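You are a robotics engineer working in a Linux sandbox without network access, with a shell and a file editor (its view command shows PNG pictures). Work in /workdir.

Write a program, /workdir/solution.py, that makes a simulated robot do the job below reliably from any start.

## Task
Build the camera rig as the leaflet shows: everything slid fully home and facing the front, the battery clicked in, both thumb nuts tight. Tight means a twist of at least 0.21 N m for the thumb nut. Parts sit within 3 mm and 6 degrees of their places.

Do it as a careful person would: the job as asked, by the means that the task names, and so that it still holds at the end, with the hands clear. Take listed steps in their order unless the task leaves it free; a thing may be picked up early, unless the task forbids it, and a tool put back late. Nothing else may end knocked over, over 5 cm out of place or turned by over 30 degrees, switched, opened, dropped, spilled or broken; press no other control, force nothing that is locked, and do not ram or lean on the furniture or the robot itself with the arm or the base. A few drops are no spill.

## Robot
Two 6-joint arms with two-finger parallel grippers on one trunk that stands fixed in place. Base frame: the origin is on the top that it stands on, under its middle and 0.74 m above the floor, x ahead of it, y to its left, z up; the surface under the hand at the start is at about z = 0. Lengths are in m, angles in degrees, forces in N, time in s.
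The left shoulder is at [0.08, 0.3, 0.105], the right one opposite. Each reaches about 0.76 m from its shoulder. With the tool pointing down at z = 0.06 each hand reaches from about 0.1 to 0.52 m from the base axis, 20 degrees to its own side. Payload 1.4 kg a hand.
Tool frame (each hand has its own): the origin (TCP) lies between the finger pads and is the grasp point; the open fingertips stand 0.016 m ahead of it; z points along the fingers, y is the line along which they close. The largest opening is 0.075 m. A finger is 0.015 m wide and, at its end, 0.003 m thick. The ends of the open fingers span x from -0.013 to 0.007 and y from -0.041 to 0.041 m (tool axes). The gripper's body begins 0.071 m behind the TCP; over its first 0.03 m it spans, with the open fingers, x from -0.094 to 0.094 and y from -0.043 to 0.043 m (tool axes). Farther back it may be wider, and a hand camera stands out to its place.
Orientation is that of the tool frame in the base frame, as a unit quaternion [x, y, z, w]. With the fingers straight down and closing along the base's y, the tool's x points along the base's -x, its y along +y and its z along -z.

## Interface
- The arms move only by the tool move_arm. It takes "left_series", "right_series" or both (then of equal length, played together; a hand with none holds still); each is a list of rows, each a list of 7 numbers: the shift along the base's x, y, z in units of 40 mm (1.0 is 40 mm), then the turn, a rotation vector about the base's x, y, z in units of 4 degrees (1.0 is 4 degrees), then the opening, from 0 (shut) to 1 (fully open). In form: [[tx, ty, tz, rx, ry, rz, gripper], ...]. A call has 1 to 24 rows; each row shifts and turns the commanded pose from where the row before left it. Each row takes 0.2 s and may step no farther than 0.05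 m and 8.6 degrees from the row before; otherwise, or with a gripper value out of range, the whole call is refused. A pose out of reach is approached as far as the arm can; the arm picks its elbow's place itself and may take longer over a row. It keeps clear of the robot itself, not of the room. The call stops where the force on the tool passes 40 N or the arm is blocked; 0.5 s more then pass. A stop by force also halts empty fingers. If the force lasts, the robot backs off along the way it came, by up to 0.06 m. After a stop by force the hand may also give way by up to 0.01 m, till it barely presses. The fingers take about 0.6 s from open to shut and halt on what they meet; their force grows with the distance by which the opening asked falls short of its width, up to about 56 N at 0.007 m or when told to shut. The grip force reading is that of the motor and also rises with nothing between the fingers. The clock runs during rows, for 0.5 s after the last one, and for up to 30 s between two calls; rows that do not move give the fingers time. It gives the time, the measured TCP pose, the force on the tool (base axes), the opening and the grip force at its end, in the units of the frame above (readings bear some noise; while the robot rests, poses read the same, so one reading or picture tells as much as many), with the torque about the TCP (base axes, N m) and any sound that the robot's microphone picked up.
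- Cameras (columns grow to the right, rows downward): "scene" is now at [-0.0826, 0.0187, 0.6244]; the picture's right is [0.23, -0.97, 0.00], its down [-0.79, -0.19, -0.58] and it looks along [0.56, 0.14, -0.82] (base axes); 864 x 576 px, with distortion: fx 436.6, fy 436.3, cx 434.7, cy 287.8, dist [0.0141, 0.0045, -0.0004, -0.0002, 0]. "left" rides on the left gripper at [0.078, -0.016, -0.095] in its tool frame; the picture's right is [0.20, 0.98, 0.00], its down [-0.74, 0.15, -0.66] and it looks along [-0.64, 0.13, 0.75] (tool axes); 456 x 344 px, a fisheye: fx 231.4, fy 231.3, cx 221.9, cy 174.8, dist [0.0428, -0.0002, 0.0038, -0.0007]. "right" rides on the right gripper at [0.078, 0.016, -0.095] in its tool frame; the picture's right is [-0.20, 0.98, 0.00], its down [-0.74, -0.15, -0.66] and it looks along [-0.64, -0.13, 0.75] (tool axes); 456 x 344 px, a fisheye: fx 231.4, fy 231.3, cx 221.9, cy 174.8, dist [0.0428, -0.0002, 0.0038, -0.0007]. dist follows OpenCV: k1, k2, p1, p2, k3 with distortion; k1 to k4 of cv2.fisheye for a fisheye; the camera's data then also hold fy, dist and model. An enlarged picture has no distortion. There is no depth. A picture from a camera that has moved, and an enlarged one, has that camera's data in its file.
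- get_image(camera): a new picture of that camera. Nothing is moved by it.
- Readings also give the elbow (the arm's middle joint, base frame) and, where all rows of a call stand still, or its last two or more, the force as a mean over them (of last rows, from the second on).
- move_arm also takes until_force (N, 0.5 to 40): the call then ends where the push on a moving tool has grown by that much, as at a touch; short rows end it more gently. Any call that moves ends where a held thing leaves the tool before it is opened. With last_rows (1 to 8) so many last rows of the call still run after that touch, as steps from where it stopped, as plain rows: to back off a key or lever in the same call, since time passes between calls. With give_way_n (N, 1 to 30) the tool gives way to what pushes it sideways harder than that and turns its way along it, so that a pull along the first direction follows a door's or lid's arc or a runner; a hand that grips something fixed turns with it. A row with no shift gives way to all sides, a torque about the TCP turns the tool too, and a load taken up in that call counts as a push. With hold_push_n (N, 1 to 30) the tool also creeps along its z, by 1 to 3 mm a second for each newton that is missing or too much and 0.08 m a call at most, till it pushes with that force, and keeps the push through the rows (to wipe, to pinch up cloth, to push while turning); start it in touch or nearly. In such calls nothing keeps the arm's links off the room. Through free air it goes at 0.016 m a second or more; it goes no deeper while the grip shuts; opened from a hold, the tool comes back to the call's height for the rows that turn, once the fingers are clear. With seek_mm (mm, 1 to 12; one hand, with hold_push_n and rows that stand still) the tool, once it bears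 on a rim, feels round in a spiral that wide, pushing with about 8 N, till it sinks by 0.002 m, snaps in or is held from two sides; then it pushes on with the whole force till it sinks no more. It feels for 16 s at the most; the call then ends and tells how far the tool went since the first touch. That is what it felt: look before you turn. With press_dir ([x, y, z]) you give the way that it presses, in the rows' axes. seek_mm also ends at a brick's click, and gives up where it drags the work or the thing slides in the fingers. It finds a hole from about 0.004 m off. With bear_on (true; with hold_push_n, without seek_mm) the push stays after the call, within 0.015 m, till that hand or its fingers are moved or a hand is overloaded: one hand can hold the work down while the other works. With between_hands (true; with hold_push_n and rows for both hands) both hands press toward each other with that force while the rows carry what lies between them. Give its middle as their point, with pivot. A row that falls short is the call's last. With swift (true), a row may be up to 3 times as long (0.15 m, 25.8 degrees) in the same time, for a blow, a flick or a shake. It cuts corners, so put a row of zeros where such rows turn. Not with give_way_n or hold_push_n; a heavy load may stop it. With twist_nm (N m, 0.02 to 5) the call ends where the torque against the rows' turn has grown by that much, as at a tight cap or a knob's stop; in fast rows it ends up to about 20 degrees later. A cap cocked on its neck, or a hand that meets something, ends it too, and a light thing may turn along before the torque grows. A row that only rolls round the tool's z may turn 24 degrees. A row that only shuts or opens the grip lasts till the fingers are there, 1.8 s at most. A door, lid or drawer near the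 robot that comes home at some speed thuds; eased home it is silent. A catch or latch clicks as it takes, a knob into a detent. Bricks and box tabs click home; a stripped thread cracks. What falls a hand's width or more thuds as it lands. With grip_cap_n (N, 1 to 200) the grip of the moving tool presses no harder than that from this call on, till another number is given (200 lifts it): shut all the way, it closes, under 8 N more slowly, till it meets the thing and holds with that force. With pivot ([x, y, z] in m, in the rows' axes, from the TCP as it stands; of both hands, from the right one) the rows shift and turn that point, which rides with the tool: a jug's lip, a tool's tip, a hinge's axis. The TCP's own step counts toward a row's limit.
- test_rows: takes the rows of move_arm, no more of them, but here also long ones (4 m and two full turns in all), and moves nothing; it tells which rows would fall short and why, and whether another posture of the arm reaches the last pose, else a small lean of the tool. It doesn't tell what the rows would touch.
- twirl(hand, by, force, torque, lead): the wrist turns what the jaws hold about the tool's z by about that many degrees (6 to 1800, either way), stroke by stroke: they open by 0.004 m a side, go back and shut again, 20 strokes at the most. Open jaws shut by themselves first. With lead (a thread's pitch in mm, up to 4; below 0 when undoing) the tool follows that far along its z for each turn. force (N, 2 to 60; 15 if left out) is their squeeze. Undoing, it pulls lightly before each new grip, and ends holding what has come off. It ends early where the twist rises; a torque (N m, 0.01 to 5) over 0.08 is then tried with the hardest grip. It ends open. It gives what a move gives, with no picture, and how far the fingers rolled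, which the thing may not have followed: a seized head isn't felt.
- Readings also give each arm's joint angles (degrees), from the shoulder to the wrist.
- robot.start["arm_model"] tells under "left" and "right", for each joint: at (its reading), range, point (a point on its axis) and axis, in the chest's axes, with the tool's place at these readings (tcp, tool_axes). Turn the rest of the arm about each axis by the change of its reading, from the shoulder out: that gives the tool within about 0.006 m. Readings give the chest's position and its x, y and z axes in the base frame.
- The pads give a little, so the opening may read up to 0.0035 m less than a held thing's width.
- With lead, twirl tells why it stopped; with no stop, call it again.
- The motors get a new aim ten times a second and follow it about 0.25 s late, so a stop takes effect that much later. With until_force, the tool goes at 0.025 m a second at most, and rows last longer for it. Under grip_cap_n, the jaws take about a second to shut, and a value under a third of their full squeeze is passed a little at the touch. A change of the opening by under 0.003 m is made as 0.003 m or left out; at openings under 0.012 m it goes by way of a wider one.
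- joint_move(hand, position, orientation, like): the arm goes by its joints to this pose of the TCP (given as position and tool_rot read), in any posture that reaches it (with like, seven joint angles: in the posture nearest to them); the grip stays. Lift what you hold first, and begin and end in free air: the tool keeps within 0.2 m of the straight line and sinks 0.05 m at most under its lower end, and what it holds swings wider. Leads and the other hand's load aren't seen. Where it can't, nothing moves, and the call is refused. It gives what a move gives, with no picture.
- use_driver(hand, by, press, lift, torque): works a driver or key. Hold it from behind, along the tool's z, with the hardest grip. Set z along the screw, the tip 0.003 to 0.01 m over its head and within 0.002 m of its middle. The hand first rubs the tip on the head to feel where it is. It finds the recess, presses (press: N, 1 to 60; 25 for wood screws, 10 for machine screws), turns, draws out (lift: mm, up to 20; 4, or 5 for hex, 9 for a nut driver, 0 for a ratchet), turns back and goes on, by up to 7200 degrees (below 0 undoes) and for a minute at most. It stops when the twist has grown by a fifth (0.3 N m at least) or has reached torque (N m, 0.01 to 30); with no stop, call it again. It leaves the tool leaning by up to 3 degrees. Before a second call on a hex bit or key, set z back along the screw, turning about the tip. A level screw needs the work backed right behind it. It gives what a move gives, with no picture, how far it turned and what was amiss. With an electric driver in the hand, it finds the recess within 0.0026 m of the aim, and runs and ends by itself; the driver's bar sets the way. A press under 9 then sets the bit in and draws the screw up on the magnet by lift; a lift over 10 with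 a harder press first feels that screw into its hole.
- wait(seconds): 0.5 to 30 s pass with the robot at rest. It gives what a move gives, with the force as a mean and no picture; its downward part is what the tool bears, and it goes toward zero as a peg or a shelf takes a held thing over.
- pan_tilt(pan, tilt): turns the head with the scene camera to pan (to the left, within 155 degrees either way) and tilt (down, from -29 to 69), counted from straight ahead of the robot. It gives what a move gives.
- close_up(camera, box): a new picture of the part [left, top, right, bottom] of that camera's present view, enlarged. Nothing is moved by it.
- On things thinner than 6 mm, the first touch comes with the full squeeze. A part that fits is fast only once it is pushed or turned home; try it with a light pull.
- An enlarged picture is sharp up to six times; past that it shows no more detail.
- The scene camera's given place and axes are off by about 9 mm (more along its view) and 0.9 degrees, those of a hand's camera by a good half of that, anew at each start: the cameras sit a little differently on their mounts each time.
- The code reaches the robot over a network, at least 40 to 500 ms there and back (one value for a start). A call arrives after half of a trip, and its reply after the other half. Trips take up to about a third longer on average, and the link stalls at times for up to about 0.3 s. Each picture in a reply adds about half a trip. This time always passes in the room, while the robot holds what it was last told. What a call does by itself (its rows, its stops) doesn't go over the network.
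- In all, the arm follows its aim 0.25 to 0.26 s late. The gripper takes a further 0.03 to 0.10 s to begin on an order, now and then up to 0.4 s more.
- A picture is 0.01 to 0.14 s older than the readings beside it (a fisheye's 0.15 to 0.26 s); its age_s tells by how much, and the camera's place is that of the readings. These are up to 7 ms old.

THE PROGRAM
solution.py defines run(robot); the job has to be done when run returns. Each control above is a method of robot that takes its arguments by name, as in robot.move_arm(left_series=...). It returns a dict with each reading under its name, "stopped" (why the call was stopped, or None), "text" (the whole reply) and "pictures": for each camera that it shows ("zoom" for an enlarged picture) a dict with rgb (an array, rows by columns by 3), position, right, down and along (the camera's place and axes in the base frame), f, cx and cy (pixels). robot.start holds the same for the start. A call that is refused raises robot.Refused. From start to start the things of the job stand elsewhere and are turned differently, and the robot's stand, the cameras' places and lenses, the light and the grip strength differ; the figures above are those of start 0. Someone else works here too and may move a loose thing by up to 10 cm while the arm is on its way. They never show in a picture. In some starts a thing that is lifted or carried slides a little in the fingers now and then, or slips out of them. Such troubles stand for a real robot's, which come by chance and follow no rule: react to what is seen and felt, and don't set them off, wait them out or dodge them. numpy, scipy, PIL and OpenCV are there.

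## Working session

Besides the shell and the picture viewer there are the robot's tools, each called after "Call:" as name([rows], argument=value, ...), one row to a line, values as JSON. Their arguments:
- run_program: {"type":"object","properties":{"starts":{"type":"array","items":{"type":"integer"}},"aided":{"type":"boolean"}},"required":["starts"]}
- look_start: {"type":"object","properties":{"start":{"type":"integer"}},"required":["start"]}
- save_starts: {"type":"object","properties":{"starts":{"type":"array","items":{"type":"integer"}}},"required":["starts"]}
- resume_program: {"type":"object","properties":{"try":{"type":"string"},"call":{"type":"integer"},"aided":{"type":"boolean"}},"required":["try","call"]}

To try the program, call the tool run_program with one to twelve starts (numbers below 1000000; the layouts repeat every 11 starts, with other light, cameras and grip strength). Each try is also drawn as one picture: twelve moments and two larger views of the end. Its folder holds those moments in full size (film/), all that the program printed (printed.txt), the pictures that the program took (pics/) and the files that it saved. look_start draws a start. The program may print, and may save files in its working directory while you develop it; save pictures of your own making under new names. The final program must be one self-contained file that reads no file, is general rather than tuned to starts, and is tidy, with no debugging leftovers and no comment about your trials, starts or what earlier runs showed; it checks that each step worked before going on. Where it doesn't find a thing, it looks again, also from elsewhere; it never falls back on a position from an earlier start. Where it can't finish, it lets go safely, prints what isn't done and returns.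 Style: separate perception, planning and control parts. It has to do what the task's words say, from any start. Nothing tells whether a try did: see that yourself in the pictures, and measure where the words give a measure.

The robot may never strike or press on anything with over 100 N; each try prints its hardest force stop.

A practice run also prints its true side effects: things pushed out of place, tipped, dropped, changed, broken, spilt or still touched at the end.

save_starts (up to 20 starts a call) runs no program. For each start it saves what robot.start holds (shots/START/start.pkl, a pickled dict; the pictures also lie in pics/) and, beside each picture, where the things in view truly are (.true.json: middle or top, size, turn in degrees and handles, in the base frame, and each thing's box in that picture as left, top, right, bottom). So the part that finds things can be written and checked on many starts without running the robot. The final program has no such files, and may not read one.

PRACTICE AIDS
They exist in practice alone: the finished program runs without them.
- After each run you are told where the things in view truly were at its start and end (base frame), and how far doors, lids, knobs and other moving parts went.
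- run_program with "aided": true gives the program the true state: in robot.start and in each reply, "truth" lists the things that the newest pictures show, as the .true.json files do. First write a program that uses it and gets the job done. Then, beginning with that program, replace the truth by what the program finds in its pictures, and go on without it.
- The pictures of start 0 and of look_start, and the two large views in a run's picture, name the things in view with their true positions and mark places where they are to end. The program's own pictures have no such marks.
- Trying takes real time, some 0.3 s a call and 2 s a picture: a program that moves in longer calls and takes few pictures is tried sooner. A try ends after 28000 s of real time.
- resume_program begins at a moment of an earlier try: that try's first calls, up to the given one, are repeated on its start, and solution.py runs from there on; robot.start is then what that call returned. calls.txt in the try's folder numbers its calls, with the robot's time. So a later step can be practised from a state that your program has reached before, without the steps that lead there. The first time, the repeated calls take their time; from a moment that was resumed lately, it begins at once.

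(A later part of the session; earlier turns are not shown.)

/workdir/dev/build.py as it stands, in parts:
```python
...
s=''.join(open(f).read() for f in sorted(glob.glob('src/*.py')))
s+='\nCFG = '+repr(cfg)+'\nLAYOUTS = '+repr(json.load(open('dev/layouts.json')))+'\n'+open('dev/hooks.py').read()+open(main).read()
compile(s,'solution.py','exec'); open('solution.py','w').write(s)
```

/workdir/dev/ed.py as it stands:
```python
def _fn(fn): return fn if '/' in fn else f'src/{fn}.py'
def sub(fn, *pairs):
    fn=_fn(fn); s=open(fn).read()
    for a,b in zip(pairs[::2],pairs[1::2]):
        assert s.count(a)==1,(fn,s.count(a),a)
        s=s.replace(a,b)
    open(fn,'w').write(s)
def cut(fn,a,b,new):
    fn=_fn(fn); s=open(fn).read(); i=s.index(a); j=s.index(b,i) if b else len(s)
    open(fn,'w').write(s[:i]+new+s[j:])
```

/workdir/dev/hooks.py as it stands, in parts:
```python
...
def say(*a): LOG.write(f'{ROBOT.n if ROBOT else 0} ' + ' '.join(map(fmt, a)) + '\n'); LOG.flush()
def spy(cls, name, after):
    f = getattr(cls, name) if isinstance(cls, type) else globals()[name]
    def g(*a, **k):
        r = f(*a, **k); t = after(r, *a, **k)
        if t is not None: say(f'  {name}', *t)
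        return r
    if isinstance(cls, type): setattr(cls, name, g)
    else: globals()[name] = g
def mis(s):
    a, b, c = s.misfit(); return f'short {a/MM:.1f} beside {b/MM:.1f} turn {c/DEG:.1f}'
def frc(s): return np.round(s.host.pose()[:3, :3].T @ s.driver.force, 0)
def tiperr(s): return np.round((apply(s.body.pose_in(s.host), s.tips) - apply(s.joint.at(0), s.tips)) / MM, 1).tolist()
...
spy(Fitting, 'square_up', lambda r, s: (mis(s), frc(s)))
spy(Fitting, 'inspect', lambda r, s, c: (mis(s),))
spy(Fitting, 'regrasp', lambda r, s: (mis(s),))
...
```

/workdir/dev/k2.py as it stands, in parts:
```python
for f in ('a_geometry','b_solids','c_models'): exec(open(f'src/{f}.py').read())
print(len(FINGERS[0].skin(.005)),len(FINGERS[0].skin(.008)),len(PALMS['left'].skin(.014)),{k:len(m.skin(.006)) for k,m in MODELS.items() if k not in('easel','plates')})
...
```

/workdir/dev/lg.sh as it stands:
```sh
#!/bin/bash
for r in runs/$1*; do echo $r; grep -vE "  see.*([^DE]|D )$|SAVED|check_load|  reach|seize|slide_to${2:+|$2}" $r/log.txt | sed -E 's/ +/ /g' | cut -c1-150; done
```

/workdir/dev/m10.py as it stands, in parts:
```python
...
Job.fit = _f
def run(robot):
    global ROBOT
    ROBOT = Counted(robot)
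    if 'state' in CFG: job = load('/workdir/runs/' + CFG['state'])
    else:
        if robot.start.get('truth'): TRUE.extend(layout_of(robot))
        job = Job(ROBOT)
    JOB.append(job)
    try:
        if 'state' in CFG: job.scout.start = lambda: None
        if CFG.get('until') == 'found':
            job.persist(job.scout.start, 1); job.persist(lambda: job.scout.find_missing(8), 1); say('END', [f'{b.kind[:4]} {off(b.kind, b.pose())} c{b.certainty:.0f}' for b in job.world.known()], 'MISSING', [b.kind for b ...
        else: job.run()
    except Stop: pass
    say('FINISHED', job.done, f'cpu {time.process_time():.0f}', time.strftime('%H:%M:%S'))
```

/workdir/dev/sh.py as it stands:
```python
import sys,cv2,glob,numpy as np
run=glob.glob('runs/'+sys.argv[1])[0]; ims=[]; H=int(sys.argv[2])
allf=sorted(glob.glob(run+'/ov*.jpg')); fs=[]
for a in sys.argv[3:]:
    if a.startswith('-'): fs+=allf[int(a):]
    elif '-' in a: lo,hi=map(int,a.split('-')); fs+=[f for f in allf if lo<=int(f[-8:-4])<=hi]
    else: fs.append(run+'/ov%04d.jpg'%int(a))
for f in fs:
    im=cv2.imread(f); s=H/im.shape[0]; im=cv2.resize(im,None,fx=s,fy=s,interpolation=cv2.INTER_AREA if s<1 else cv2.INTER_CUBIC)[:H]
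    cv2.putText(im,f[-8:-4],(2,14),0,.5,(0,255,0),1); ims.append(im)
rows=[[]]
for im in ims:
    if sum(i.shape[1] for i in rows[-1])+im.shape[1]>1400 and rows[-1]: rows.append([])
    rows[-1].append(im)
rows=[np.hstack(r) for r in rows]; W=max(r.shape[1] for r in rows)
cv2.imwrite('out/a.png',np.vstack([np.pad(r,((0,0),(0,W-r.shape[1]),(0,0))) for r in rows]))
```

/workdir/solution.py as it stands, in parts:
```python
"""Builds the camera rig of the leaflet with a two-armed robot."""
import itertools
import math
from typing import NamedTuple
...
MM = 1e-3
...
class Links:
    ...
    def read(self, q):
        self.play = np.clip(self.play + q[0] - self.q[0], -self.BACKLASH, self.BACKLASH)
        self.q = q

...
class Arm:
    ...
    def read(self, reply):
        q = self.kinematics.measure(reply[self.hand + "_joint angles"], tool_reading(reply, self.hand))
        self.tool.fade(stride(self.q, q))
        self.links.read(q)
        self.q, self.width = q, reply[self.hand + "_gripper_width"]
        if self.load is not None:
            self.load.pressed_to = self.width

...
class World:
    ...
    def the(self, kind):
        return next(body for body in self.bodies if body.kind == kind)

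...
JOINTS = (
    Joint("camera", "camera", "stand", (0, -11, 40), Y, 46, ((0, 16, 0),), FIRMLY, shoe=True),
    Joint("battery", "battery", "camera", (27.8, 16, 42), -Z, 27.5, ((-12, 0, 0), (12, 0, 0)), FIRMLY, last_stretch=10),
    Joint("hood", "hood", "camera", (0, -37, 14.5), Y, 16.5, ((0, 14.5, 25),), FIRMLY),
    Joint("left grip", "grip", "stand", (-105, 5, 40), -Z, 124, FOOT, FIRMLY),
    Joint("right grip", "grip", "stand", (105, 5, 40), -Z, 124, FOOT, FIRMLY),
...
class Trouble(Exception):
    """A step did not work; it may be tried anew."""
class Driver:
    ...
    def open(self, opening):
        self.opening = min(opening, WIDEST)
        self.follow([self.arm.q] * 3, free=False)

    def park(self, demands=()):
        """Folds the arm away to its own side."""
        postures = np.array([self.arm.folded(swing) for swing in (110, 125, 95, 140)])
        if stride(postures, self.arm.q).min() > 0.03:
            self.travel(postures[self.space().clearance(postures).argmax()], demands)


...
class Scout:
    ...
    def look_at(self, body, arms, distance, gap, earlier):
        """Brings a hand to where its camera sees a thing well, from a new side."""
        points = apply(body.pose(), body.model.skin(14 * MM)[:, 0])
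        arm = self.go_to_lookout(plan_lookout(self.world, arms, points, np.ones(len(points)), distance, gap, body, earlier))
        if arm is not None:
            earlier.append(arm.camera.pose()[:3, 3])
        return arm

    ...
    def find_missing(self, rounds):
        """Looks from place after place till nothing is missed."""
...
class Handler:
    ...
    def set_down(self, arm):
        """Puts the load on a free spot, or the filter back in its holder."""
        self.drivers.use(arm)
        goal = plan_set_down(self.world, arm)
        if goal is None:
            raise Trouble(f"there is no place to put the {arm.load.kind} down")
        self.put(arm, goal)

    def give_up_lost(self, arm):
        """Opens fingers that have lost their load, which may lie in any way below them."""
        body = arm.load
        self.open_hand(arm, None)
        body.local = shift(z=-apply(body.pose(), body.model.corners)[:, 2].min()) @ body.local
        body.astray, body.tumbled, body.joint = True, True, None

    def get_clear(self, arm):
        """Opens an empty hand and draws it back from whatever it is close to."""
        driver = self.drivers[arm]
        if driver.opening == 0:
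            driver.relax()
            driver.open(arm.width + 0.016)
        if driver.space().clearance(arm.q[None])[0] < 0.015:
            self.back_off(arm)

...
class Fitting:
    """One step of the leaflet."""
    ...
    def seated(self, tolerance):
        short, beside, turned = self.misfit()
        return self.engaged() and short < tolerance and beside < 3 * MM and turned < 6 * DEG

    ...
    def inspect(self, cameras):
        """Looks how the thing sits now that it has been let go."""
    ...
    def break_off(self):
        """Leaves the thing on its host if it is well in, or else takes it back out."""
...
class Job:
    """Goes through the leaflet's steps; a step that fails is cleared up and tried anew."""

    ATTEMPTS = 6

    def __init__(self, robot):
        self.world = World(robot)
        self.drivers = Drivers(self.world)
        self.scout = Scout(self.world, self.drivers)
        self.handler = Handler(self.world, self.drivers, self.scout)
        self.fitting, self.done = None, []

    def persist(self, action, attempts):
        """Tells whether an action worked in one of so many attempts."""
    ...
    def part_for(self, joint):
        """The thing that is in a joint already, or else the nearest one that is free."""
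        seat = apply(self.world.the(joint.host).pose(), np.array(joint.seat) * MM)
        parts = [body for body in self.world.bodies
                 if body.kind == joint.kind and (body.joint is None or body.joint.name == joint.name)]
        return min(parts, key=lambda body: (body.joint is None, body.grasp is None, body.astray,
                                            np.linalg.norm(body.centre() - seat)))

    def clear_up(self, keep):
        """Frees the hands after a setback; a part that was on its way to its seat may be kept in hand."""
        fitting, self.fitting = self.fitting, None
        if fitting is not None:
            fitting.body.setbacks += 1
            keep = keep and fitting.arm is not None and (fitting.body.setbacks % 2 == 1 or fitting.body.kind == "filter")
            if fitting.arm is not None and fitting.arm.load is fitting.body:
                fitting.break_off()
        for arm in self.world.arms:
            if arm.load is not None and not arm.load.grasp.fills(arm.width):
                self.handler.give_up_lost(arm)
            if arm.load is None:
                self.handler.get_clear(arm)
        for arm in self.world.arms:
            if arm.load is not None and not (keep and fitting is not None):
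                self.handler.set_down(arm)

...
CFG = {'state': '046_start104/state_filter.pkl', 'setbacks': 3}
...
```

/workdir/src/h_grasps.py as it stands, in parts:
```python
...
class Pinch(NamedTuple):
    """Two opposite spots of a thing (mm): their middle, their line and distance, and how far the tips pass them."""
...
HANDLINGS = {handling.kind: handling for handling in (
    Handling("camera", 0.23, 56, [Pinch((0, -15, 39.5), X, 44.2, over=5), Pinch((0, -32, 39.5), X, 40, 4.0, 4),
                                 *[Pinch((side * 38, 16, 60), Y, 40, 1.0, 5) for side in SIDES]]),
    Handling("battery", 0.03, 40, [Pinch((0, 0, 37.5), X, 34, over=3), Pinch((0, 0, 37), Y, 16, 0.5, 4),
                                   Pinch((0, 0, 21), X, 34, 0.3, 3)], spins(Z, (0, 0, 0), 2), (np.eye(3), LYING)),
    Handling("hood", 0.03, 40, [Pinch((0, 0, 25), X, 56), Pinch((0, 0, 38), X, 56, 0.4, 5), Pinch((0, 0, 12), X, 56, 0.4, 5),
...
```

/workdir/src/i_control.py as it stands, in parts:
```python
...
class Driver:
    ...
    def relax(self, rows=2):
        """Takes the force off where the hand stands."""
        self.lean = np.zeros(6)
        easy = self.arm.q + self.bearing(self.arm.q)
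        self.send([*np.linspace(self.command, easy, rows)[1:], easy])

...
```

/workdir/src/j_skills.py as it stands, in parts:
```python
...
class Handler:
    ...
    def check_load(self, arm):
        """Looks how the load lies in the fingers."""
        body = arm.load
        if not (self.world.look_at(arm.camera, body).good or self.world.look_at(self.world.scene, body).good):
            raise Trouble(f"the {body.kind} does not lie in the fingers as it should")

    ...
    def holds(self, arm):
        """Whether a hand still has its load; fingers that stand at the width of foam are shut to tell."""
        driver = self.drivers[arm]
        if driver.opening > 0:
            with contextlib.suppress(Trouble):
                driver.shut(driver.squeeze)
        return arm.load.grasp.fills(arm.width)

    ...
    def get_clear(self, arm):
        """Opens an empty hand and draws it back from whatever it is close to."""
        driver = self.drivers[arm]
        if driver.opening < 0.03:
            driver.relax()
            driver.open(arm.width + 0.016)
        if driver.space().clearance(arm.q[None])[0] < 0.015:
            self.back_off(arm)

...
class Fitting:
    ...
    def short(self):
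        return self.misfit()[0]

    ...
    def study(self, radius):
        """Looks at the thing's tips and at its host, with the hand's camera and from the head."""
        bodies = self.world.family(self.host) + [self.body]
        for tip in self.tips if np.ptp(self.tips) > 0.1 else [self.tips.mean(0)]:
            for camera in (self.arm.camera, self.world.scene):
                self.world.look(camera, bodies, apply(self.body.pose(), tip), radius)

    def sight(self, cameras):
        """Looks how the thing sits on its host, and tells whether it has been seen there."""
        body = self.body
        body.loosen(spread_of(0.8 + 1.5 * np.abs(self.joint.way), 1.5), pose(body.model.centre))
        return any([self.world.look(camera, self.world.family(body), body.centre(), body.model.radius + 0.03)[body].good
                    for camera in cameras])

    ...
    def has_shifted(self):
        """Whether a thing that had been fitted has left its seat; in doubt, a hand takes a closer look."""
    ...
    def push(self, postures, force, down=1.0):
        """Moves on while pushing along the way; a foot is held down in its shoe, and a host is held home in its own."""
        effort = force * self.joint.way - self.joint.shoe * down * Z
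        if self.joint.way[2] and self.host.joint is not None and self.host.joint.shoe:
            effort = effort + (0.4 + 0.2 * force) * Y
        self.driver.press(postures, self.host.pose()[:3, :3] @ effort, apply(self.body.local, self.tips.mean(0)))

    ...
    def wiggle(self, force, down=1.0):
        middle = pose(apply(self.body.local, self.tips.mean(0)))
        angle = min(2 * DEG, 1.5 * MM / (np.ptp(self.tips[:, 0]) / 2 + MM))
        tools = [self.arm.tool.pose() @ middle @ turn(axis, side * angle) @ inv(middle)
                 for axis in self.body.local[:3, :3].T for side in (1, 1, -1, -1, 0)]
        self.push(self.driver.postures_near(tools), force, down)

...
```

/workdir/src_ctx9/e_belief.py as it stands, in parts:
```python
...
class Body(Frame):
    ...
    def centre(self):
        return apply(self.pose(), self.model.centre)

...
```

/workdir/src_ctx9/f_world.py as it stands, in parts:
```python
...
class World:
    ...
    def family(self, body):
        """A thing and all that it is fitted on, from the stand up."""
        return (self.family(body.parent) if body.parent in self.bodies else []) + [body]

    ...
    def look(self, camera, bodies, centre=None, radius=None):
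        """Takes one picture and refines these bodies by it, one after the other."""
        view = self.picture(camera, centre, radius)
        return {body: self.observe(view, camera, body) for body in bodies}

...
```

```bash
cd /workdir && cat > /tmp/e2.py <<'E'
exec(open('dev/ed.py').read())
sub('a_geometry', "import itertools\n", "import contextlib\nimport itertools\n")
sub('j_skills', "if driver.opening < 0.03:", "if driver.opening == 0:",
"""        if arm is not None:
            self.sight([arm.camera])
        return not""", """        if arm is not None:
            self.inspect([arm.camera, self.world.scene])
        return not""")
cut('k_job', "    def clear_up(self, keep):", "def run(robot)", '''    def fitting_for(self, joint):
        return Fitting(self.handler, joint, self.part_for(joint), self.world.the(joint.host))

    def clear_up(self, keep):
        """Frees the hands after a setback; a part that was on its way to its seat may be kept in hand."""
        fitting, self.fitting = self.fitting, None
        keep = keep and fitting is not None and fitting.arm is not None and not fitting.joint.drag
        if fitting is not None:
            fitting.body.setbacks += 1
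            keep = keep and (fitting.body.setbacks % 2 == 1 or fitting.body.kind == "filter")
            if fitting.arm is not None and fitting.arm.load is fitting.body:
                fitting.break_off()
        for arm in self.world.arms:
            if arm.load is not None and not self.handler.holds(arm):
                self.handler.give_up_lost(arm)
            if arm.load is None:
                self.handler.get_clear(arm)
        for arm in self.world.arms:
            if arm.load is not None and not keep:
                self.handler.set_down(arm)

    def is_busy(self):
        return self.fitting is not None or any(arm.load is not None for arm in self.world.arms)

    def fit(self, joint, tolerance):
        if self.is_busy():
            self.clear_up(keep=True)
        if not self.is_busy():
            self.scout.find_missing(12 if self.part_for(joint).astray or self.world.the(joint.host).astray else 3)
        fitting = self.fitting_for(joint)
        for body in (fitting.body, fitting.host):
            if body.astray:
                raise Trouble(f"the {body.kind} is not to be found")
        self.fitting = fitting
        fitting.run(tolerance)
        self.fitting = None

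    def refit(self, joint):
        if self.is_busy() or self.part_for(joint).astray or self.fitting_for(joint).has_shifted():
            self.fit(joint, 2 * MM)

    def review(self, joints):
        """Looks once more at those of some finished steps that nothing locks, and mends what has come undone."""
        for joint in joints:
            if joint.kind in self.UNLOCKED and not self.persist(lambda: self.refit(joint), 3):
                self.done.remove(joint.name)
                self.persist(self.withdraw, 3)

    def build(self):
        for joint in JOINTS:
            if joint.name not in self.done:
                if not self.persist(lambda: self.fit(joint, 1.5 * MM), self.ATTEMPTS):
                    return
                self.done.append(joint.name)
                self.review([under for under in self.finished()
                             if under.kind == joint.host and not self.fitting_for(under).seated(2 * MM)])
        self.persist(self.withdraw, 3)
        self.review(self.finished())

    def finished(self):
        return [joint for joint in JOINTS if joint.name in self.done]

    def withdraw(self):
        self.clear_up(keep=False)
        for driver in self.drivers.values():
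            driver.park()

    def run(self):
        if self.persist(self.scout.start, 2):
            self.build()
        self.persist(self.withdraw, 3)
        undone = [joint.name for joint in JOINTS if joint.name not in self.done]
        print("Not done: " + ", ".join(undone) + "." if undone else "The rig is built.")


''')
sub('k_job', "    ATTEMPTS = 6\n", '''    ATTEMPTS = 6
    UNLOCKED = ("camera", "hood", "light", "microphone", "filter", "windshield")
''')
sub('dev/hooks.py', "spy(Fitting, 'inspect', lambda r, s, c: (mis(s),))", """spy(Fitting, 'sight', lambda r, s, c: (s.joint.name, r, mis(s)))
spy(Fitting, 'has_shifted', lambda r, s: (r,) if r else None)""")
E
python3 /tmp/e2.py && cat dev/build.py && python3 dev/build.py dev/m10.py state=046_start104/state_filter.pkl setbacks=4 && python3 -m pyflakes solution.py 2>/dev/null | head; grep SAVED runs/046_start104/log.txt | tail -2
```

```text
import sys,glob,json
main=sys.argv[1]; cfg=dict(a.split('=',1) for a in sys.argv[2:])
for k,v in cfg.items():
    try: cfg[k]=eval(v)
    except Exception: pass
s=''.join(open(f).read() for f in sorted(glob.glob('src/*.py')))
s+='\nCFG = '+repr(cfg)+'\nLAYOUTS = '+repr(json.load(open('dev/layouts.json')))+'\n'+open('dev/hooks.py').read()+open(main).read()
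compile(s,'solution.py','exec'); open('solution.py','w').write(s)
799 SAVED microphone
832 SAVED filter
```

Call:
resume_program(try="046_start104", call=832, aided=true)

```text
start 104: the program ran to its end; ended at 2733 s after 829 calls; force stops 0; side effects: vr muff is still touched; picture: runs/054_start104/film.png
truly, at the start (base frame, m): rig stand middle [0.427, 0.301, 0.082], turned -89.0 degrees; compact camera middle [0.453, 0.545, 0.035], turned -3.0 degrees; lens hood middle [0.278, 0.607, 0.025], turned -20.0 degrees; wooden grip middle [0.416, 0.763, 0.048], turned 52.0 degrees; wooden grip middle [0.181, 0.18, 0.048], turned 27.0 degrees; top bar middle [0.202, 0.373, 0.009], turned -82.0 degrees; camera light middle [0.465, 0.039, 0.03], turned 14.0 degrees; colour filter middle [0.382, 0.075, 0.034], turned -85.0 degrees; shotgun microphone middle [0.317, 0.048, 0.024], turned 13.0 degrees; foam windshield middle [0.483, -0.107, 0.015], turned 158.0 degrees; camera battery middle [0.356, 0.533, 0.008], turned 6.0 degrees; thumb nut middle [0.411, 0.463, 0.008], turned -126.0 degrees; thumb nut middle [0.292, 0.268, 0.008], turned 46.0 degrees; filter holder middle [0.382, 0.075, 0.011], turned -85.0 degrees
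truly, at the end (base frame, m): rig stand middle [0.427, 0.301, 0.082], turned -89.0 degrees; compact camera middle [0.415, 0.301, 0.075], turned -89.0 degrees; lens hood middle [0.379, 0.301, 0.079], turned -89.0 degrees; wooden grip middle [0.434, 0.197, 0.087], turned -73.0 degrees; wooden grip middle [0.431, 0.407, 0.087], turned 17.0 degrees; top bar middle [0.421, 0.302, 0.144], turned -89.0 degrees; camera light middle [0.43, 0.348, 0.177], turned -89.0 degrees; colour filter middle [0.423, 0.348, 0.195], turned -89.0 degrees; shotgun microphone middle [0.426, 0.257, 0.171], turned -92.0 degrees; foam windshield middle [0.357, 0.262, 0.175], turned -94.0 degrees; camera battery middle [0.433, 0.274, 0.104], turned 91.0 degrees; thumb nut middle [0.431, 0.407, 0.154], turned -24.0 degrees; thumb nut middle [0.434, 0.197, 0.154], turned -89.0 degrees; filter holder middle [0.38, 0.077, 0.011], turned -85.0 degrees; rig leaflet middle [0.664, 0.3, 0.273], turned -90.0 degrees
Setback: the windshield does not go in.
Setback: the windshield does not go in.
Setback: the windshield does not go in.
Setback: the right arm was stopped: stopped in row 3 (right hand): the held thing left the tool; the commanded pose is now the measured one.
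Setback: the windshield does not go in.
```

```bash
cd /workdir && dev/lg.sh 054 'trials|accept|bear_out' | head -90; grep -E "check_load|seize" runs/054_start104/log.txt | head -20
```

```text
runs/054_start104
832 ===== windshield cpu 0 11:00:46
832 plan_leg windshield r(0, -2, 15.5)5deg cost 5.7 seat
837 overlook True
856 approach [[1.3, -49.2, 0.4]] doubt [0.7 0.5 0.4 0.4 1.1 0.4]
857 home_in 0.12
858 try_mouth 0 False [[-1.7, -37.7, 1.6]] [ 3. -4. -1.] w 27.7
863 see r microphone 1.16 130mm [-0.9 -0.4 0.2 0.7 -0.3 -1.9] WIDE
865 home_in 0.37
866 try_mouth 1 False [[-2.1, -37.2, -0.0]] [ 3. -5. -2.] w 27.7
874 home_in 0.36
875 try_mouth 2 False [[-0.9, -37.5, 1.7]] [ 4. -3. 0.] w 27.7
889 home_in 0.51
890 try_mouth 3 False [[-1.6, -37.8, -0.5]] [ 4. -4. -1.] w 27.9
897 home_in 0.31
898 try_mouth 4 False [[-1.4, -37.7, 1.3]] [ 4. -4. -0.] w 27.9
912 home_in 1.46
913 try_mouth 5 False [[-1.2, -37.4, 0.2]] [ 4. -4. -1.] w 27.9
923 home_in 0.53
924 try_mouth 6 False [[-2.7, -37.6, 1.1]] [ 3. -4. -1.] w 27.9
935 home_in 0.60
936 try_mouth 7 False [[-0.2, -37.4, 2.7]] [ 5. -4. -1.] w 27.9
946 home_in 0.13
947 try_mouth 8 False [[-2.2, -37.5, -0.7]] [ 4. -4. 0.] w 27.9
955 home_in 0.46
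956 try_mouth 9 False [[-1.5, -36.9, 2.7]] [ 3. -3. -1.] w 27.9
970 home_in 0.32
971 try_mouth 10 False [[0.2, -37.5, -0.1]] [ 3. -4. -0.] w 27.9
983 home_in 0.16
984 try_mouth 11 False [[-3.7, -37.4, -0.2]] [ 3. -4. -1.] w 27.9
991 home_in 0.19
992 try_mouth 12 False [[-0.4, -37.2, 2.3]] [ 3. -3. 0.] w 27.9
1003 home_in 0.48
1004 try_mouth 13 False [[0.2, -37.2, -1.8]] [ 3. -4. 1.] w 27.9
1010 TROUBLE the windshield does not go in
1010 ===== windshield cpu 16 11:07:58
1024 plan_leg windshield r(0, -2, 15.5)5deg cost 2.9 seat
1026 overlook True
1045 approach [[1.0, -48.3, -0.7]] doubt [0.8 0.3 0.4 0.3 1.8 0.3]
1049 home_in 0.51
1050 try_mouth 0 False [[-2.8, -37.9, -0.4]] [ 3. -3. -0.] w 28.3
1062 home_in 0.65
1063 try_mouth 1 False [[-2.3, -38.7, 1.1]] [ 4. -3. -1.] w 28.5
1076 home_in 0.19
1077 try_mouth 2 False [[-1.4, -38.2, -0.2]] [ 4. -4. 0.] w 28.5
1086 home_in 0.35
1087 try_mouth 3 False [[-2.9, -37.6, -0.5]] [ 3. -3. -0.] w 28.3
1094 home_in 0.45
1095 try_mouth 4 False [[-2.6, -37.7, 1.5]] [ 3. -3. -1.] w 28.3
1105 home_in 0.14
1106 try_mouth 5 False [[-1.6, -37.4, -0.1]] [ 3. -3. 0.] w 28.3
1120 home_in 1.18
1121 try_mouth 6 False [[-3.7, -38.1, 2.1]] [ 3. -4. -0.] w 28.5
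1129 home_in 0.35
1130 try_mouth 7 False [[0.3, -37.2, -0.4]] [ 4. -4. 0.] w 28.5
1134 see r windshield 0.99 269mm [0.4 0.3 -0.0 0.8 0.0 -3.2] WIDE
1139 home_in 0.49
1140 try_mouth 8 False [[-2.0, -37.9, -1.3]] [ 3. -4. 0.] w 28.7
1148 home_in 0.24
1149 try_mouth 9 False [[-2.1, -37.6, 1.4]] [ 3. -3. 0.] w 28.3
1158 home_in 0.33
1159 try_mouth 10 False [[-1.4, -37.5, -0.8]] [ 5. -3. -1.] w 28.3
1166 home_in 0.38
1167 try_mouth 11 False [[-3.2, -37.6, -1.3]] [ 4. -3. -1.] w 28.1
1180 home_in 0.36
1181 try_mouth 12 False [[-0.8, -37.8, 3.0]] [ 3. -3. -1.] w 28.1
1191 home_in 0.21
1192 try_mouth 13 False [[-0.5, -37.5, -2.3]] [ 3. -3. -1.] w 28.1
1198 TROUBLE the windshield does not go in
1198 ===== windshield cpu 32 11:14:15
1212 plan_leg windshield r(0, -2, 15.5)5deg cost 2.9 seat
1214 overlook True
1232 approach [[-0.1, -49.7, 4.7]] doubt [0.7 0.3 0.4 0.3 1.8 0.3]
1239 home_in 0.46
1240 try_mouth 0 False [[-2.2, -38.7, -0.1]] [ 3. -4. 0.] w 28.3
1251 home_in 0.39
1252 try_mouth 1 False [[-2.3, -37.8, 1.5]] [ 6. -5. -0.] w 28.3
1259 home_in 0.21
1260 try_mouth 2 False [[-1.3, -38.7, 0.2]] [ 4. -3. 0.] w 28.1
1269 home_in 0.39
1270 try_mouth 3 False [[-2.5, -37.7, -0.1]] [ 6. -5. -1.] w 28.1
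1283 home_in 0.59
1284 try_mouth 4 False [[-2.1, -38.1, 2.7]] [ 3. -3. -0.] w 28.1
1293 home_in 0.51
1294 try_mouth 5 False [[-1.9, -38.6, 0.3]] [ 3. -4. -0.] w 28.1
1306 home_in 0.43
1307 try_mouth 6 False [[-4.1, -37.7, 0.3]] [ 2. -3. -0.] w 28.3
1316 home_in 0.45
1317 try_mouth 7 False [[-0.2, -38.5, 1.9]] [ 3. -4. -1.] w 28.1
1326 home_in 0.43
845   seize 27.9/31 2.4
847   check_load [1.7 -0.1 -0.2 -0.1 0.0 0.1]
850   check_load [1.5 -0.2 -0.0 -0.0 -0.0 0.1]
862   check_load [1.5 -0.2 0.1 0.0 0.0 0.1]
870   check_load [1.5 -0.2 0.2 0.0 0.1 0.1]
879   check_load [1.4 -0.2 0.2 -0.0 0.1 0.1]
894   check_load [1.4 -0.2 0.3 -0.2 0.1 0.1]
902   check_load [1.4 -0.2 0.3 -0.2 0.1 0.2]
917   check_load [1.4 -0.2 0.3 -0.3 0.2 0.2]
928   check_load [1.4 -0.2 0.3 -0.4 0.2 0.2]
940   check_load [1.4 -0.2 0.3 -0.4 0.2 0.2]
951   check_load [1.4 -0.2 0.3 -0.5 0.2 0.2]
960   check_load [1.4 -0.2 0.3 -0.5 0.2 0.2]
975   check_load [1.4 -0.2 0.3 -0.6 0.1 0.1]
988   check_load [1.4 -0.2 0.3 -0.6 0.2 0.1]
996   check_load [1.4 -0.2 0.3 -0.7 0.2 0.1]
1008   check_load [1.4 -0.2 0.3 -0.7 0.2 0.1]
1016   check_load [1.4 -0.2 0.3 -0.6 0.2 0.1]
1034   seize 28.3/31 2.7
1036   check_load [-1.1 -0.0 -1.2 0.1 -0.1 -0.1]
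```

```bash
cd /workdir && ls runs/054_start104/ov* | sed -n 8,24p | tr '\n' ' '; python3 dev/sh.py '054*' 420 855 856 859 860 867 868 1051 1052; for r in 046_start105 046_start107 047_start105 048_start105 049_start105 050_start105 051_start105 052_start105 053_start104; do echo $r; sed -n '/===== windshield/,$p' runs/$r/log.txt | grep -E "try_mouth|slide_to|seize" | head -7 | sed -E 's/ +/ /g' | cut -c1-110; done
```

```text
runs/054_start104/ov0853.jpg runs/054_start104/ov0855.jpg runs/054_start104/ov0856.jpg runs/054_start104/ov0859.jpg runs/054_start104/ov0860.jpg runs/054_start104/ov0862.jpg runs/054_start104/ov0863.jpg runs/054_start104/ov0864.jpg runs/054_start104/ov0867.jpg runs/054_start104/ov0868.jpg runs/054_start104/ov0870.jpg runs/054_start104/ov0871.jpg runs/054_start104/ov0872.jpg runs/054_start104/ov0876.jpg runs/054_start104/ov0877.jpg runs/054_start104/ov0879.jpg runs/054_start104/ov0880.jpg 046_start105
845 seize 26.9/31.4 2.3
870 seize 25.0/31.4 5.6
883 try_mouth 0 False [[-2.8, -39.5, -3.5]] [ 0. -6. -2.]
891 try_mouth 1 False [[-3.2, -39.8, -3.4]] [ 1. -5. -2.]
921 seize 28.9/31.4 4.2
945 seize 25.0/31.4 4.6
958 try_mouth 0 True [[-0.0, -33.4, 0.4]] [-1. -3. -1.]
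046_start107
914 seize 28.0/31.4 3.9
938 seize 28.0/31.4 1.6
964 seize 29.8/31.4 4
979 try_mouth 0 False [[5.1, -38.4, 0.3]] [-1. -5. -0.]
987 try_mouth 1 False [[5.5, -39.9, 0.2]] [-2. -5. -0.]
1001 try_mouth 2 False [[3.9, -39.4, 0.5]] [-0. -4. -0.]
1008 try_mouth 3 False [[3.2, -39.1, -0.4]] [-1. -5. -0.]
047_start105
048_start105
049_start105
050_start105
844 seize 23.0/31 8.7
870 seize 23.8/31 6.3
892 seize 24.2/31 5.3
911 try_mouth 0 False [[0.2, -38.3, 0.2]] [-4. -3. 0.]
919 try_mouth 1 False [[-0.9, -38.5, 0.3]] [-3. -4. -0.]
929 try_mouth 2 False [[0.8, -38.4, -0.9]] [-3. -3. -1.]
939 try_mouth 3 False [[-0.2, -38.3, -0.5]] [-2. -3. -1.]
051_start105
844 seize 25.0/31 4.4
869 seize 24.6/31 5.9
885 try_mouth 0 False [[-2.5, -38.2, 0.2]] [ 2. -3. 2.]
052_start105
844 seize 23.0/31 7.5
868 seize 23.0/31 7.7
888 try_mouth 0 False [[-2.3, -40.6, -1.4]] [ 0. -7. -1.] w 23.0
899 try_mouth 1 True [[-2.1, -39.8, -0.1]] [ 1. -6. -1.] w 30.0
900 slide_to short 25.4 beside 3.3 turn 1.6 [-1. -2. -0.]
901 slide_to short 9.0 beside 3.6 turn 2.0 [-1. -4. -4.]
902 slide_to short 1.2 beside 3.1 turn 1.0 [ 0. -8. -2.]
053_start104
844 seize 24.3/31 6.3
864 try_mouth 0 False [[-3.0, -38.1, -0.1]] [ 5. -4. 1.] w 24.3
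870 try_mouth 1 False [[-1.6, -37.9, 0.3]] [ 3. -4. 0.] w 24.3
876 try_mouth 2 False [[-1.4, -37.9, -0.2]] [ 3. -3. -0.] w 24.3
879 try_mouth 3 False [[-2.5, -38.1, -0.2]] [ 4. -3. 0.] w 24.3
884 try_mouth 4 False [[-2.3, -37.8, 1.8]] [ 1. -1. -0.] w 24.3
894 try_mouth 5 False [[-1.4, -37.9, -1.2]] [ 3. -4. -1.] w 24.3
```

View /workdir/out/a.png

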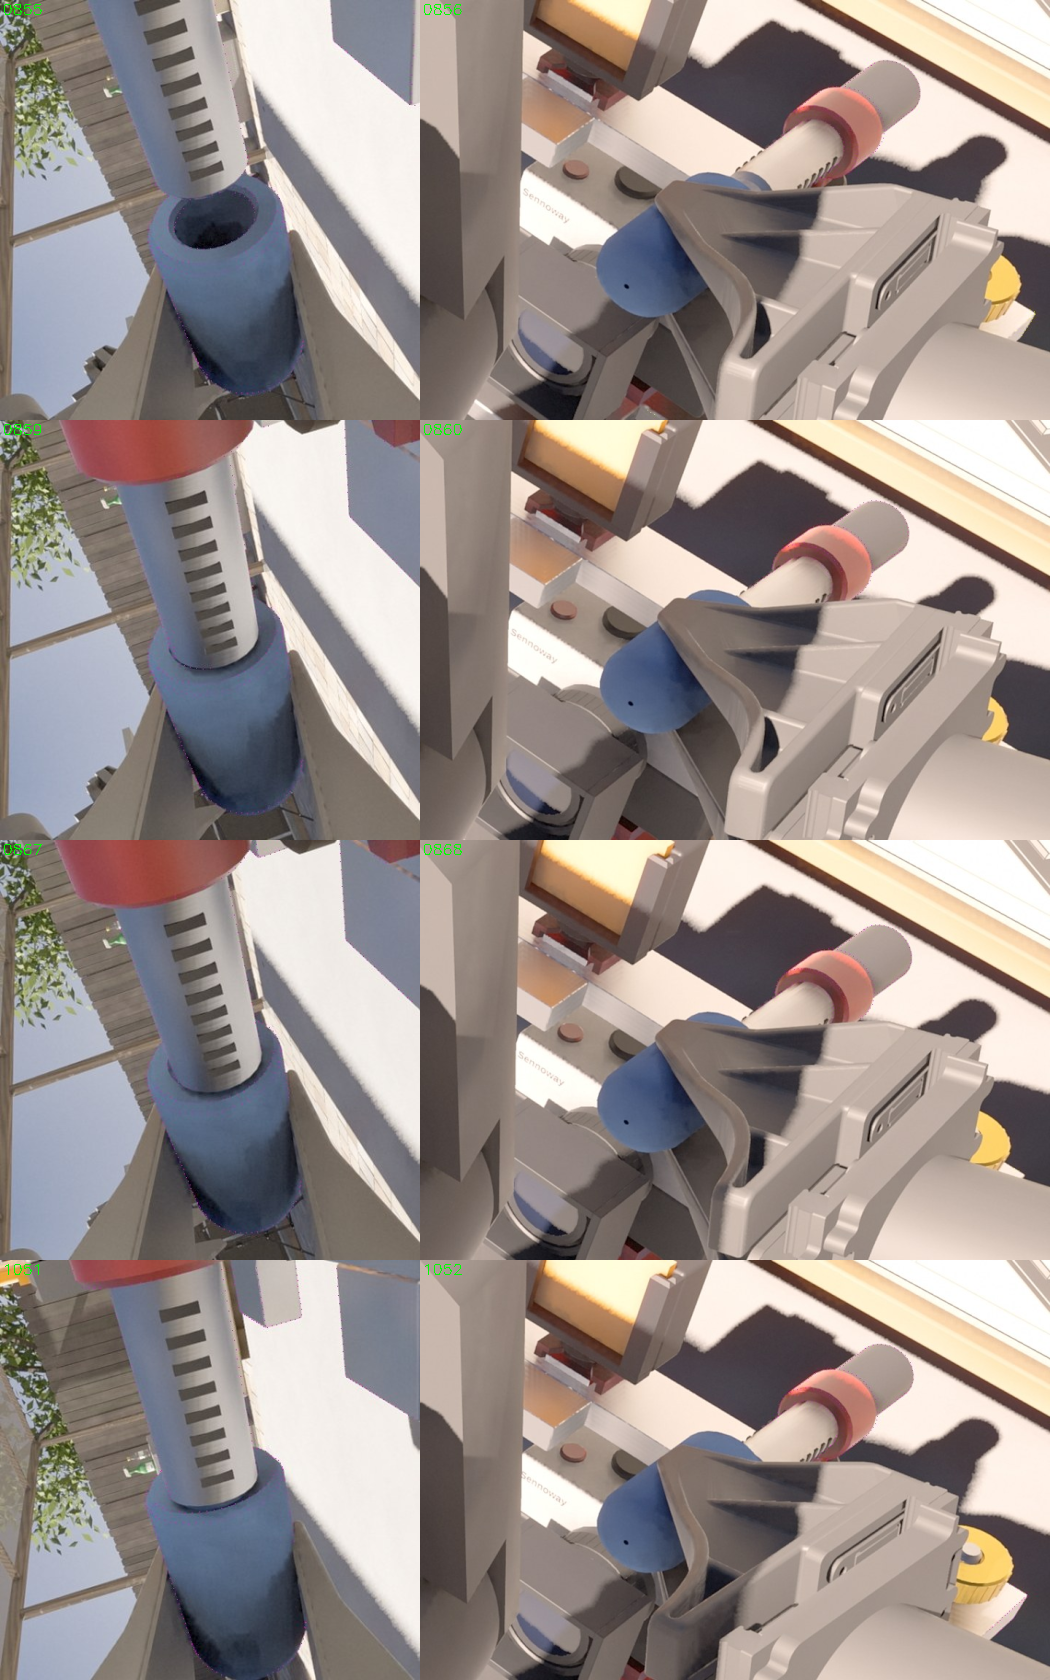

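```bash
cd /workdir && sed -n '/^945 /,$p' runs/046_start105/log.txt | grep -v "  see" | sed -E 's/ +/ /g' | cut -c1-130 | head -24; echo; sed -n '/^868 /,$p' runs/052_start105/log.txt | grep -v "  see" | sed -E 's/ +/ /g' | cut -c1-130 | head -30; echo; sed -n '/^964 /,$p' runs/046_start107/log.txt | grep -v "  see" | sed -E 's/ +/ /g' | cut -c1-130 | tail -22; echo; sed -n '/try_mouth/,$p' runs/054_start104/log.txt | grep -E "try_mouth|seize|TROUB|slide" | tail -32 | sed -E 's/ +/ /g' | cut -c1-130
```

```text
945 seize 25.0/31.4 4.6
947 check_load [10.3 -0.1 -12.5 -0.4 8.0 -0.9]
950 check_load [9.4 -0.2 -9.7 -0.7 6.4 -1.5]
956 approach [[0.9, -45.6, -2.7]] doubt [1.0 1.9 0.6 0.5 1.2 0.5]
957 home_in 0.44
958 try_mouth 0 True [[-0.0, -33.4, 0.4]] [-1. -3. -1.]
959 slide_to short 29.2 beside 1.3 turn 1.5 [ 0. -6. -2.]
960 wiggle (2.5,) short 11.8 beside 3.9 turn 2.8 [-3. -3. -4.]
961 slide_to short 3.6 beside 1.2 turn 1.4 [-2. -4. -3.]
962 slide_to short 1.4 beside 1.2 turn 0.9 [ 1. -3. -2.]
963 slide_to short 0.1 beside 1.5 turn 0.7 [-2. -4. -4.]
965 advance short -9.4 beside 1.6 turn 1.6
970 inspect short 3.2 beside 3.8 turn 2.8
977 reach [1.2 0.4 -0.2 -0.2 0.4 -0.2]
978 regrasp short 0.7 beside 2.8 turn 2.7
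980 advance short -0.4 beside 2.2 turn 2.9
985 inspect short 0.0 beside 0.9 turn 1.3
988 FINISHED ['camera', 'battery', 'hood', 'left grip', 'right grip', 'top bar', 'left nut', 'right nut', 'light', 'microphone', '

868 seize 23.0/31 7.7
870 check_load [-2.0 0.1 0.3 -0.0 0.0 0.2]
873 check_load [-2.1 0.1 0.2 -0.0 0.0 0.2]
879 approach [[0.5, -44.8, -3.2]] doubt [0.6 0.7 0.5 0.5 0.8 0.4]
887 home_in 1.02
888 try_mouth 0 False [[-2.3, -40.6, -1.4]] [ 0. -7. -1.] w 23.0
898 home_in 0.67
899 try_mouth 1 True [[-2.1, -39.8, -0.1]] [ 1. -6. -1.] w 30.0
900 slide_to short 25.4 beside 3.3 turn 1.6 [-1. -2. -0.]
901 slide_to short 9.0 beside 3.6 turn 2.0 [-1. -4. -4.]
902 slide_to short 1.2 beside 3.1 turn 1.0 [ 0. -8. -2.]
903 slide_to short 0.4 beside 1.8 turn 0.5 [ 2. -13. 0.]
905 advance short 2.1 beside 0.6 turn 0.1
907 slide_to short 1.2 beside 0.6 turn 0.3 [ 2. -13. 0.]
908 slide_to short 1.2 beside 0.5 turn 0.3 [ 2. -12. 0.]
909 wiggle (3.5,) short 1.0 beside 1.9 turn 0.6 [ -1. -10. -3.]
911 advance short 2.3 beside 1.7 turn 0.0
913 slide_to short 1.7 beside 1.5 turn 0.4 [ 4. -8. 4.]
914 wiggle (3.5,) short 1.1 beside 2.3 turn 0.4 [-2. -9. -2.]
915 slide_to short 0.8 beside 1.6 turn 0.0 [ 2. -12. -0.]
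917 advance short 2.5 beside 1.1 turn 0.5
921 home_in 0.84
923 square_up short 2.9 beside 1.3 turn 0.7 [ 1. -5. 3.]
927 inspect short 2.1 beside 1.6 turn 1.6
935 reach [2.4 -0.3 0.6 0.0 0.3 -0.3]
936 regrasp short 2.5 beside 2.3 turn 1.4
937 slide_to short -2.8 beside 0.4 turn 0.5 [-1. -7. -2.]
939 advance short -3.1 beside 0.6 turn 0.3
942 home_in 0.35
944 square_up short -1.8 beside 1.3 turn 1.0 [-1. -2. 0.]

1123 check_load [-0.8 -0.2 -1.5 -0.0 0.1 0.0]
1126 check_load [-0.8 -0.3 -6.2 -0.1 -2.8 -0.0]
1132 approach [[0.1, -45.0, -6.3]] doubt [0.6 0.5 0.4 1.0 1.1 1.4]
1140 home_in 0.38
1141 try_mouth 0 False [[1.9, -37.6, -0.5]] [-2. -3. -1.]
1148 home_in 0.54
1149 try_mouth 1 False [[4.3, -38.3, 0.8]] [-1. -4. -0.]
1151 check_load [-2.0 -0.8 -4.7 1.1 -1.5 0.8]
1160 home_in 0.53
1161 try_mouth 2 True [[3.1, -36.9, -1.0]] [ 0. -3. 0.]
1162 slide_to short 32.9 beside 5.6 turn 2.1 [-1. -6. -1.]
1163 wiggle (2.5,) short 19.9 beside 6.9 turn 2.9 [ 1. 0. -1.]
1164 slide_to short 5.5 beside 2.0 turn 1.1 [-1. -2. -1.]
1165 slide_to short -4.5 beside 2.4 turn 1.0 [-1. -3. -0.]
1167 advance short -5.3 beside 2.9 turn 1.2
1172 inspect short 6.7 beside 1.2 turn 1.0
1179 reach [-1.3 0.5 0.4 -0.3 -0.4 -0.0]
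1180 regrasp short 7.3 beside 1.6 turn 1.7
1181 slide_to short -0.1 beside 0.4 turn 0.5 [-3. -5. 0.]
1183 advance short -0.1 beside 0.9 turn 0.4
1188 inspect short 0.7 beside 1.1 turn 1.0
1191 FINISHED ['camera', 'battery', 'hood', 'left grip', 'right grip', 'top bar', 'left nut', 'right nut', 'light', 'microphone', 

1284 try_mouth 4 False [[-2.1, -38.1, 2.7]] [ 3. -3. -0.] w 28.1
1294 try_mouth 5 False [[-1.9, -38.6, 0.3]] [ 3. -4. -0.] w 28.1
1307 try_mouth 6 False [[-4.1, -37.7, 0.3]] [ 2. -3. -0.] w 28.3
1317 try_mouth 7 False [[-0.2, -38.5, 1.9]] [ 3. -4. -1.] w 28.1
1327 try_mouth 8 False [[-3.6, -37.8, -2.6]] [ 3. -4. -0.] w 28.1
1342 try_mouth 9 False [[-3.1, -38.2, 1.4]] [ 4. -3. -1.] w 28.3
1357 try_mouth 10 False [[-0.4, -38.2, -0.3]] [ 2. -3. 0.] w 28.3
1368 try_mouth 11 False [[-4.3, -37.6, -2.5]] [ 4. -3. 0.] w 28.1
1379 try_mouth 12 False [[-0.8, -37.6, 2.2]] [ 5. -4. -1.] w 28.1
1390 try_mouth 13 False [[-2.6, -37.7, 0.3]] [ 4. -4. -0.] w 28.1
1396 TROUBLE the windshield does not go in
1420 seize 28.3/31 2.1
1441 try_mouth 0 False [[-2.5, -38.5, -0.3]] [ 5. -4. -0.] w 28.5
1456 try_mouth 1 False [[-1.9, -37.3, -0.7]] [ 3. -4. -0.] w 28.5
1471 try_mouth 2 False [[-1.1, -38.7, 0.5]] [ 4. -4. 0.] w 28.7
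1474 TROUBLE the right arm was stopped: stopped in row 3 (right hand): the held thing left the tool; the commanded pose is now the
1498 seize 27.0/31 2.5
1517 try_mouth 0 False [[-1.7, -38.4, -0.5]] [ 5. -4. -1.] w 27.0
1525 try_mouth 1 False [[-2.0, -37.3, -1.0]] [ 5. -3. -1.] w 27.2
1533 try_mouth 2 False [[-2.0, -39.5, 0.9]] [ 5. -3. -2.] w 27.0
1544 try_mouth 3 False [[-2.6, -39.4, 1.4]] [ 3. -3. -1.] w 27.0
1559 try_mouth 4 False [[-1.2, -39.7, 2.3]] [ 4. -3. -1.] w 27.0
1570 try_mouth 5 False [[-1.7, -39.5, 1.0]] [ 4. -3. -1.] w 27.0
1582 try_mouth 6 False [[-3.8, -39.4, 2.4]] [ 4. -4. -2.] w 27.0
1594 try_mouth 7 False [[-1.1, -39.4, 1.3]] [ 5. -4. -2.] w 27.2
1603 try_mouth 8 False [[-2.2, -39.6, -1.0]] [ 7. -5. -2.] w 27.0
1611 try_mouth 9 False [[-3.0, -39.8, 2.9]] [ 4. -2. -1.] w 27.0
1623 try_mouth 10 False [[-0.0, -38.5, -0.6]] [ 5. -3. -0.] w 27.0
1633 try_mouth 11 False [[-5.4, -39.5, 0.1]] [ 1. -2. -1.] w 27.4
1642 try_mouth 12 False [[-1.7, -39.1, 3.0]] [ 5. -3. -2.] w 27.0
1655 try_mouth 13 False [[-1.5, -39.3, -1.7]] [ 3. -3. -1.] w 27.0
1661 TROUBLE the windshield does not go in
```

```bash
cd /workdir && cat > dev/m13.py <<'E'
exec_main = None
def _stop(s): return CFG['stop'] * MM if s.soft else 0.0
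Pinch.stop = _stop
HANDLINGS['windshield'].squeeze = CFG.get('cap', 6)
_tm = Fitting.try_mouth
def _t2(s, d, a):
    r = _tm(s, d, a); w0 = s.arm.width
    for force in (3, 4, 5, 6, 7.5, 9):
        s.push([s.arm.q] * 2, force); say('push', force, tiperr(s), frc(s), f'w {s.arm.width/MM:.1f}')
        if s.short() < 0.033: break
        s.wiggle(force); say('wig', force, tiperr(s), frc(s), f'w {s.arm.width/MM:.1f}')
        if s.short() < 0.033: break
        s.world.look(s.arm.camera, s.world.family(s.host) + [s.body], s.body.centre(), 0.05); say('   seen', tiperr(s))
    s.driver.relax(); s.handler.check_load(s.arm); s.study(0.04); say('end', tiperr(s), f'w {s.arm.width/MM:.1f}')
    raise Stop
Fitting.try_mouth = _t2
E
cat dev/m10.py dev/m13.py > /tmp/m.py && python3 dev/build.py /tmp/m.py state=046_start104/state_filter.pkl setbacks=1 stop=28.4
```

```text
(no output)
```

Call:
resume_program(try="046_start104", call=832)

```text
start 104: the program ran to its end; ended at 1698 s after 54 calls; force stops 0; side effects: vr muff is still touched; picture: runs/055_start104/film.png
truly, at the start (base frame, m): rig stand middle [0.427, 0.301, 0.082], turned -89.0 degrees; compact camera middle [0.453, 0.545, 0.035], turned -3.0 degrees; lens hood middle [0.278, 0.607, 0.025], turned -20.0 degrees; wooden grip middle [0.416, 0.763, 0.048], turned 52.0 degrees; wooden grip middle [0.181, 0.18, 0.048], turned 27.0 degrees; top bar middle [0.202, 0.373, 0.009], turned -82.0 degrees; camera light middle [0.465, 0.039, 0.03], turned 14.0 degrees; colour filter middle [0.382, 0.075, 0.034], turned -85.0 degrees; shotgun microphone middle [0.317, 0.048, 0.024], turned 13.0 degrees; foam windshield middle [0.483, -0.107, 0.015], turned 158.0 degrees; camera battery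 middle [0.356, 0.533, 0.008], turned 6.0 degrees; thumb nut middle [0.411, 0.463, 0.008], turned -126.0 degrees; thumb nut middle [0.292, 0.268, 0.008], turned 46.0 degrees; filter holder middle [0.382, 0.075, 0.011], turned -85.0 degrees
truly, at the end (base frame, m): rig stand middle [0.427, 0.301, 0.082], turned -89.0 degrees; compact camera middle [0.415, 0.301, 0.075], turned -89.0 degrees; lens hood middle [0.379, 0.301, 0.079], turned -89.0 degrees; wooden grip middle [0.434, 0.197, 0.087], turned -73.0 degrees; wooden grip middle [0.431, 0.407, 0.087], turned 17.0 degrees; top bar middle [0.421, 0.302, 0.144], turned -89.0 degrees; camera light middle [0.43, 0.348, 0.177], turned -89.0 degrees; colour filter middle [0.423, 0.348, 0.195], turned -89.0 degrees; shotgun microphone middle [0.427, 0.257, 0.171], turned -89.0 degrees; foam windshield middle [0.359, 0.261, 0.182], turned -90.0 degrees; camera battery middle [0.433, 0.274, 0.104], turned 91.0 degrees; thumb nut middle [0.431, 0.407, 0.154], turned -24.0 degrees; thumb nut middle [0.434, 0.197, 0.154], turned -89.0 degrees; filter holder middle [0.38, 0.077, 0.011], turned -85.0 degrees; rig leaflet middle [0.664, 0.3, 0.273], turned -90.0 degrees
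Setback: the right arm was stopped: stopped in row 7 (right hand): the held thing left the tool; the commanded pose is now the measured one.
```

```bash
cd /workdir && sed -n '/approach/,$p' runs/055*/log.txt | grep -vE "wiggle|see . (stand|bar)" | sed -E 's/ +/ /g' | cut -c1-130
```

```text
874 approach [[0.8, -50.0, -0.8]] doubt [0.8 0.4 0.4 0.4 1.8 0.4]
880 home_in 0.51
881 try_mouth 0 False [[-2.5, -38.6, 0.8]] [ 4. -4. -1.] w 26.8
882 push 3 [[-0.6, -31.7, 1.4]] [ 3. -6. 1.] w 26.8
884 see r windshield 0.81 233mm [0.4 -1.4 -0.1 0.5 -0.0 0.0] WIDE
884 check_load [-0.5 -0.1 -2.9 0.5 -4.2 0.2]
885 see r microphone 1.12 113mm [0.0 0.1 0.9 -0.4 -0.1 -0.0] 
885 see r windshield 0.83 230mm [-0.1 0.1 -0.2 0.4 0.0 0.1] 
886 see s microphone 1.02 239mm [0.1 -0.0 0.2 -0.5 0.0 0.3] 
886 see s windshield 0.01 10mm [-0.0 -0.0 -0.0 -0.0 0.0 0.0] few
886 end [[-1.2, -36.1, 1.4]] w 26.8
886 FINISHED ['camera', 'battery', 'hood', 'left grip', 'right grip', 'top bar', 'left nut', 'right nut', 'light', 'microphone', '
```

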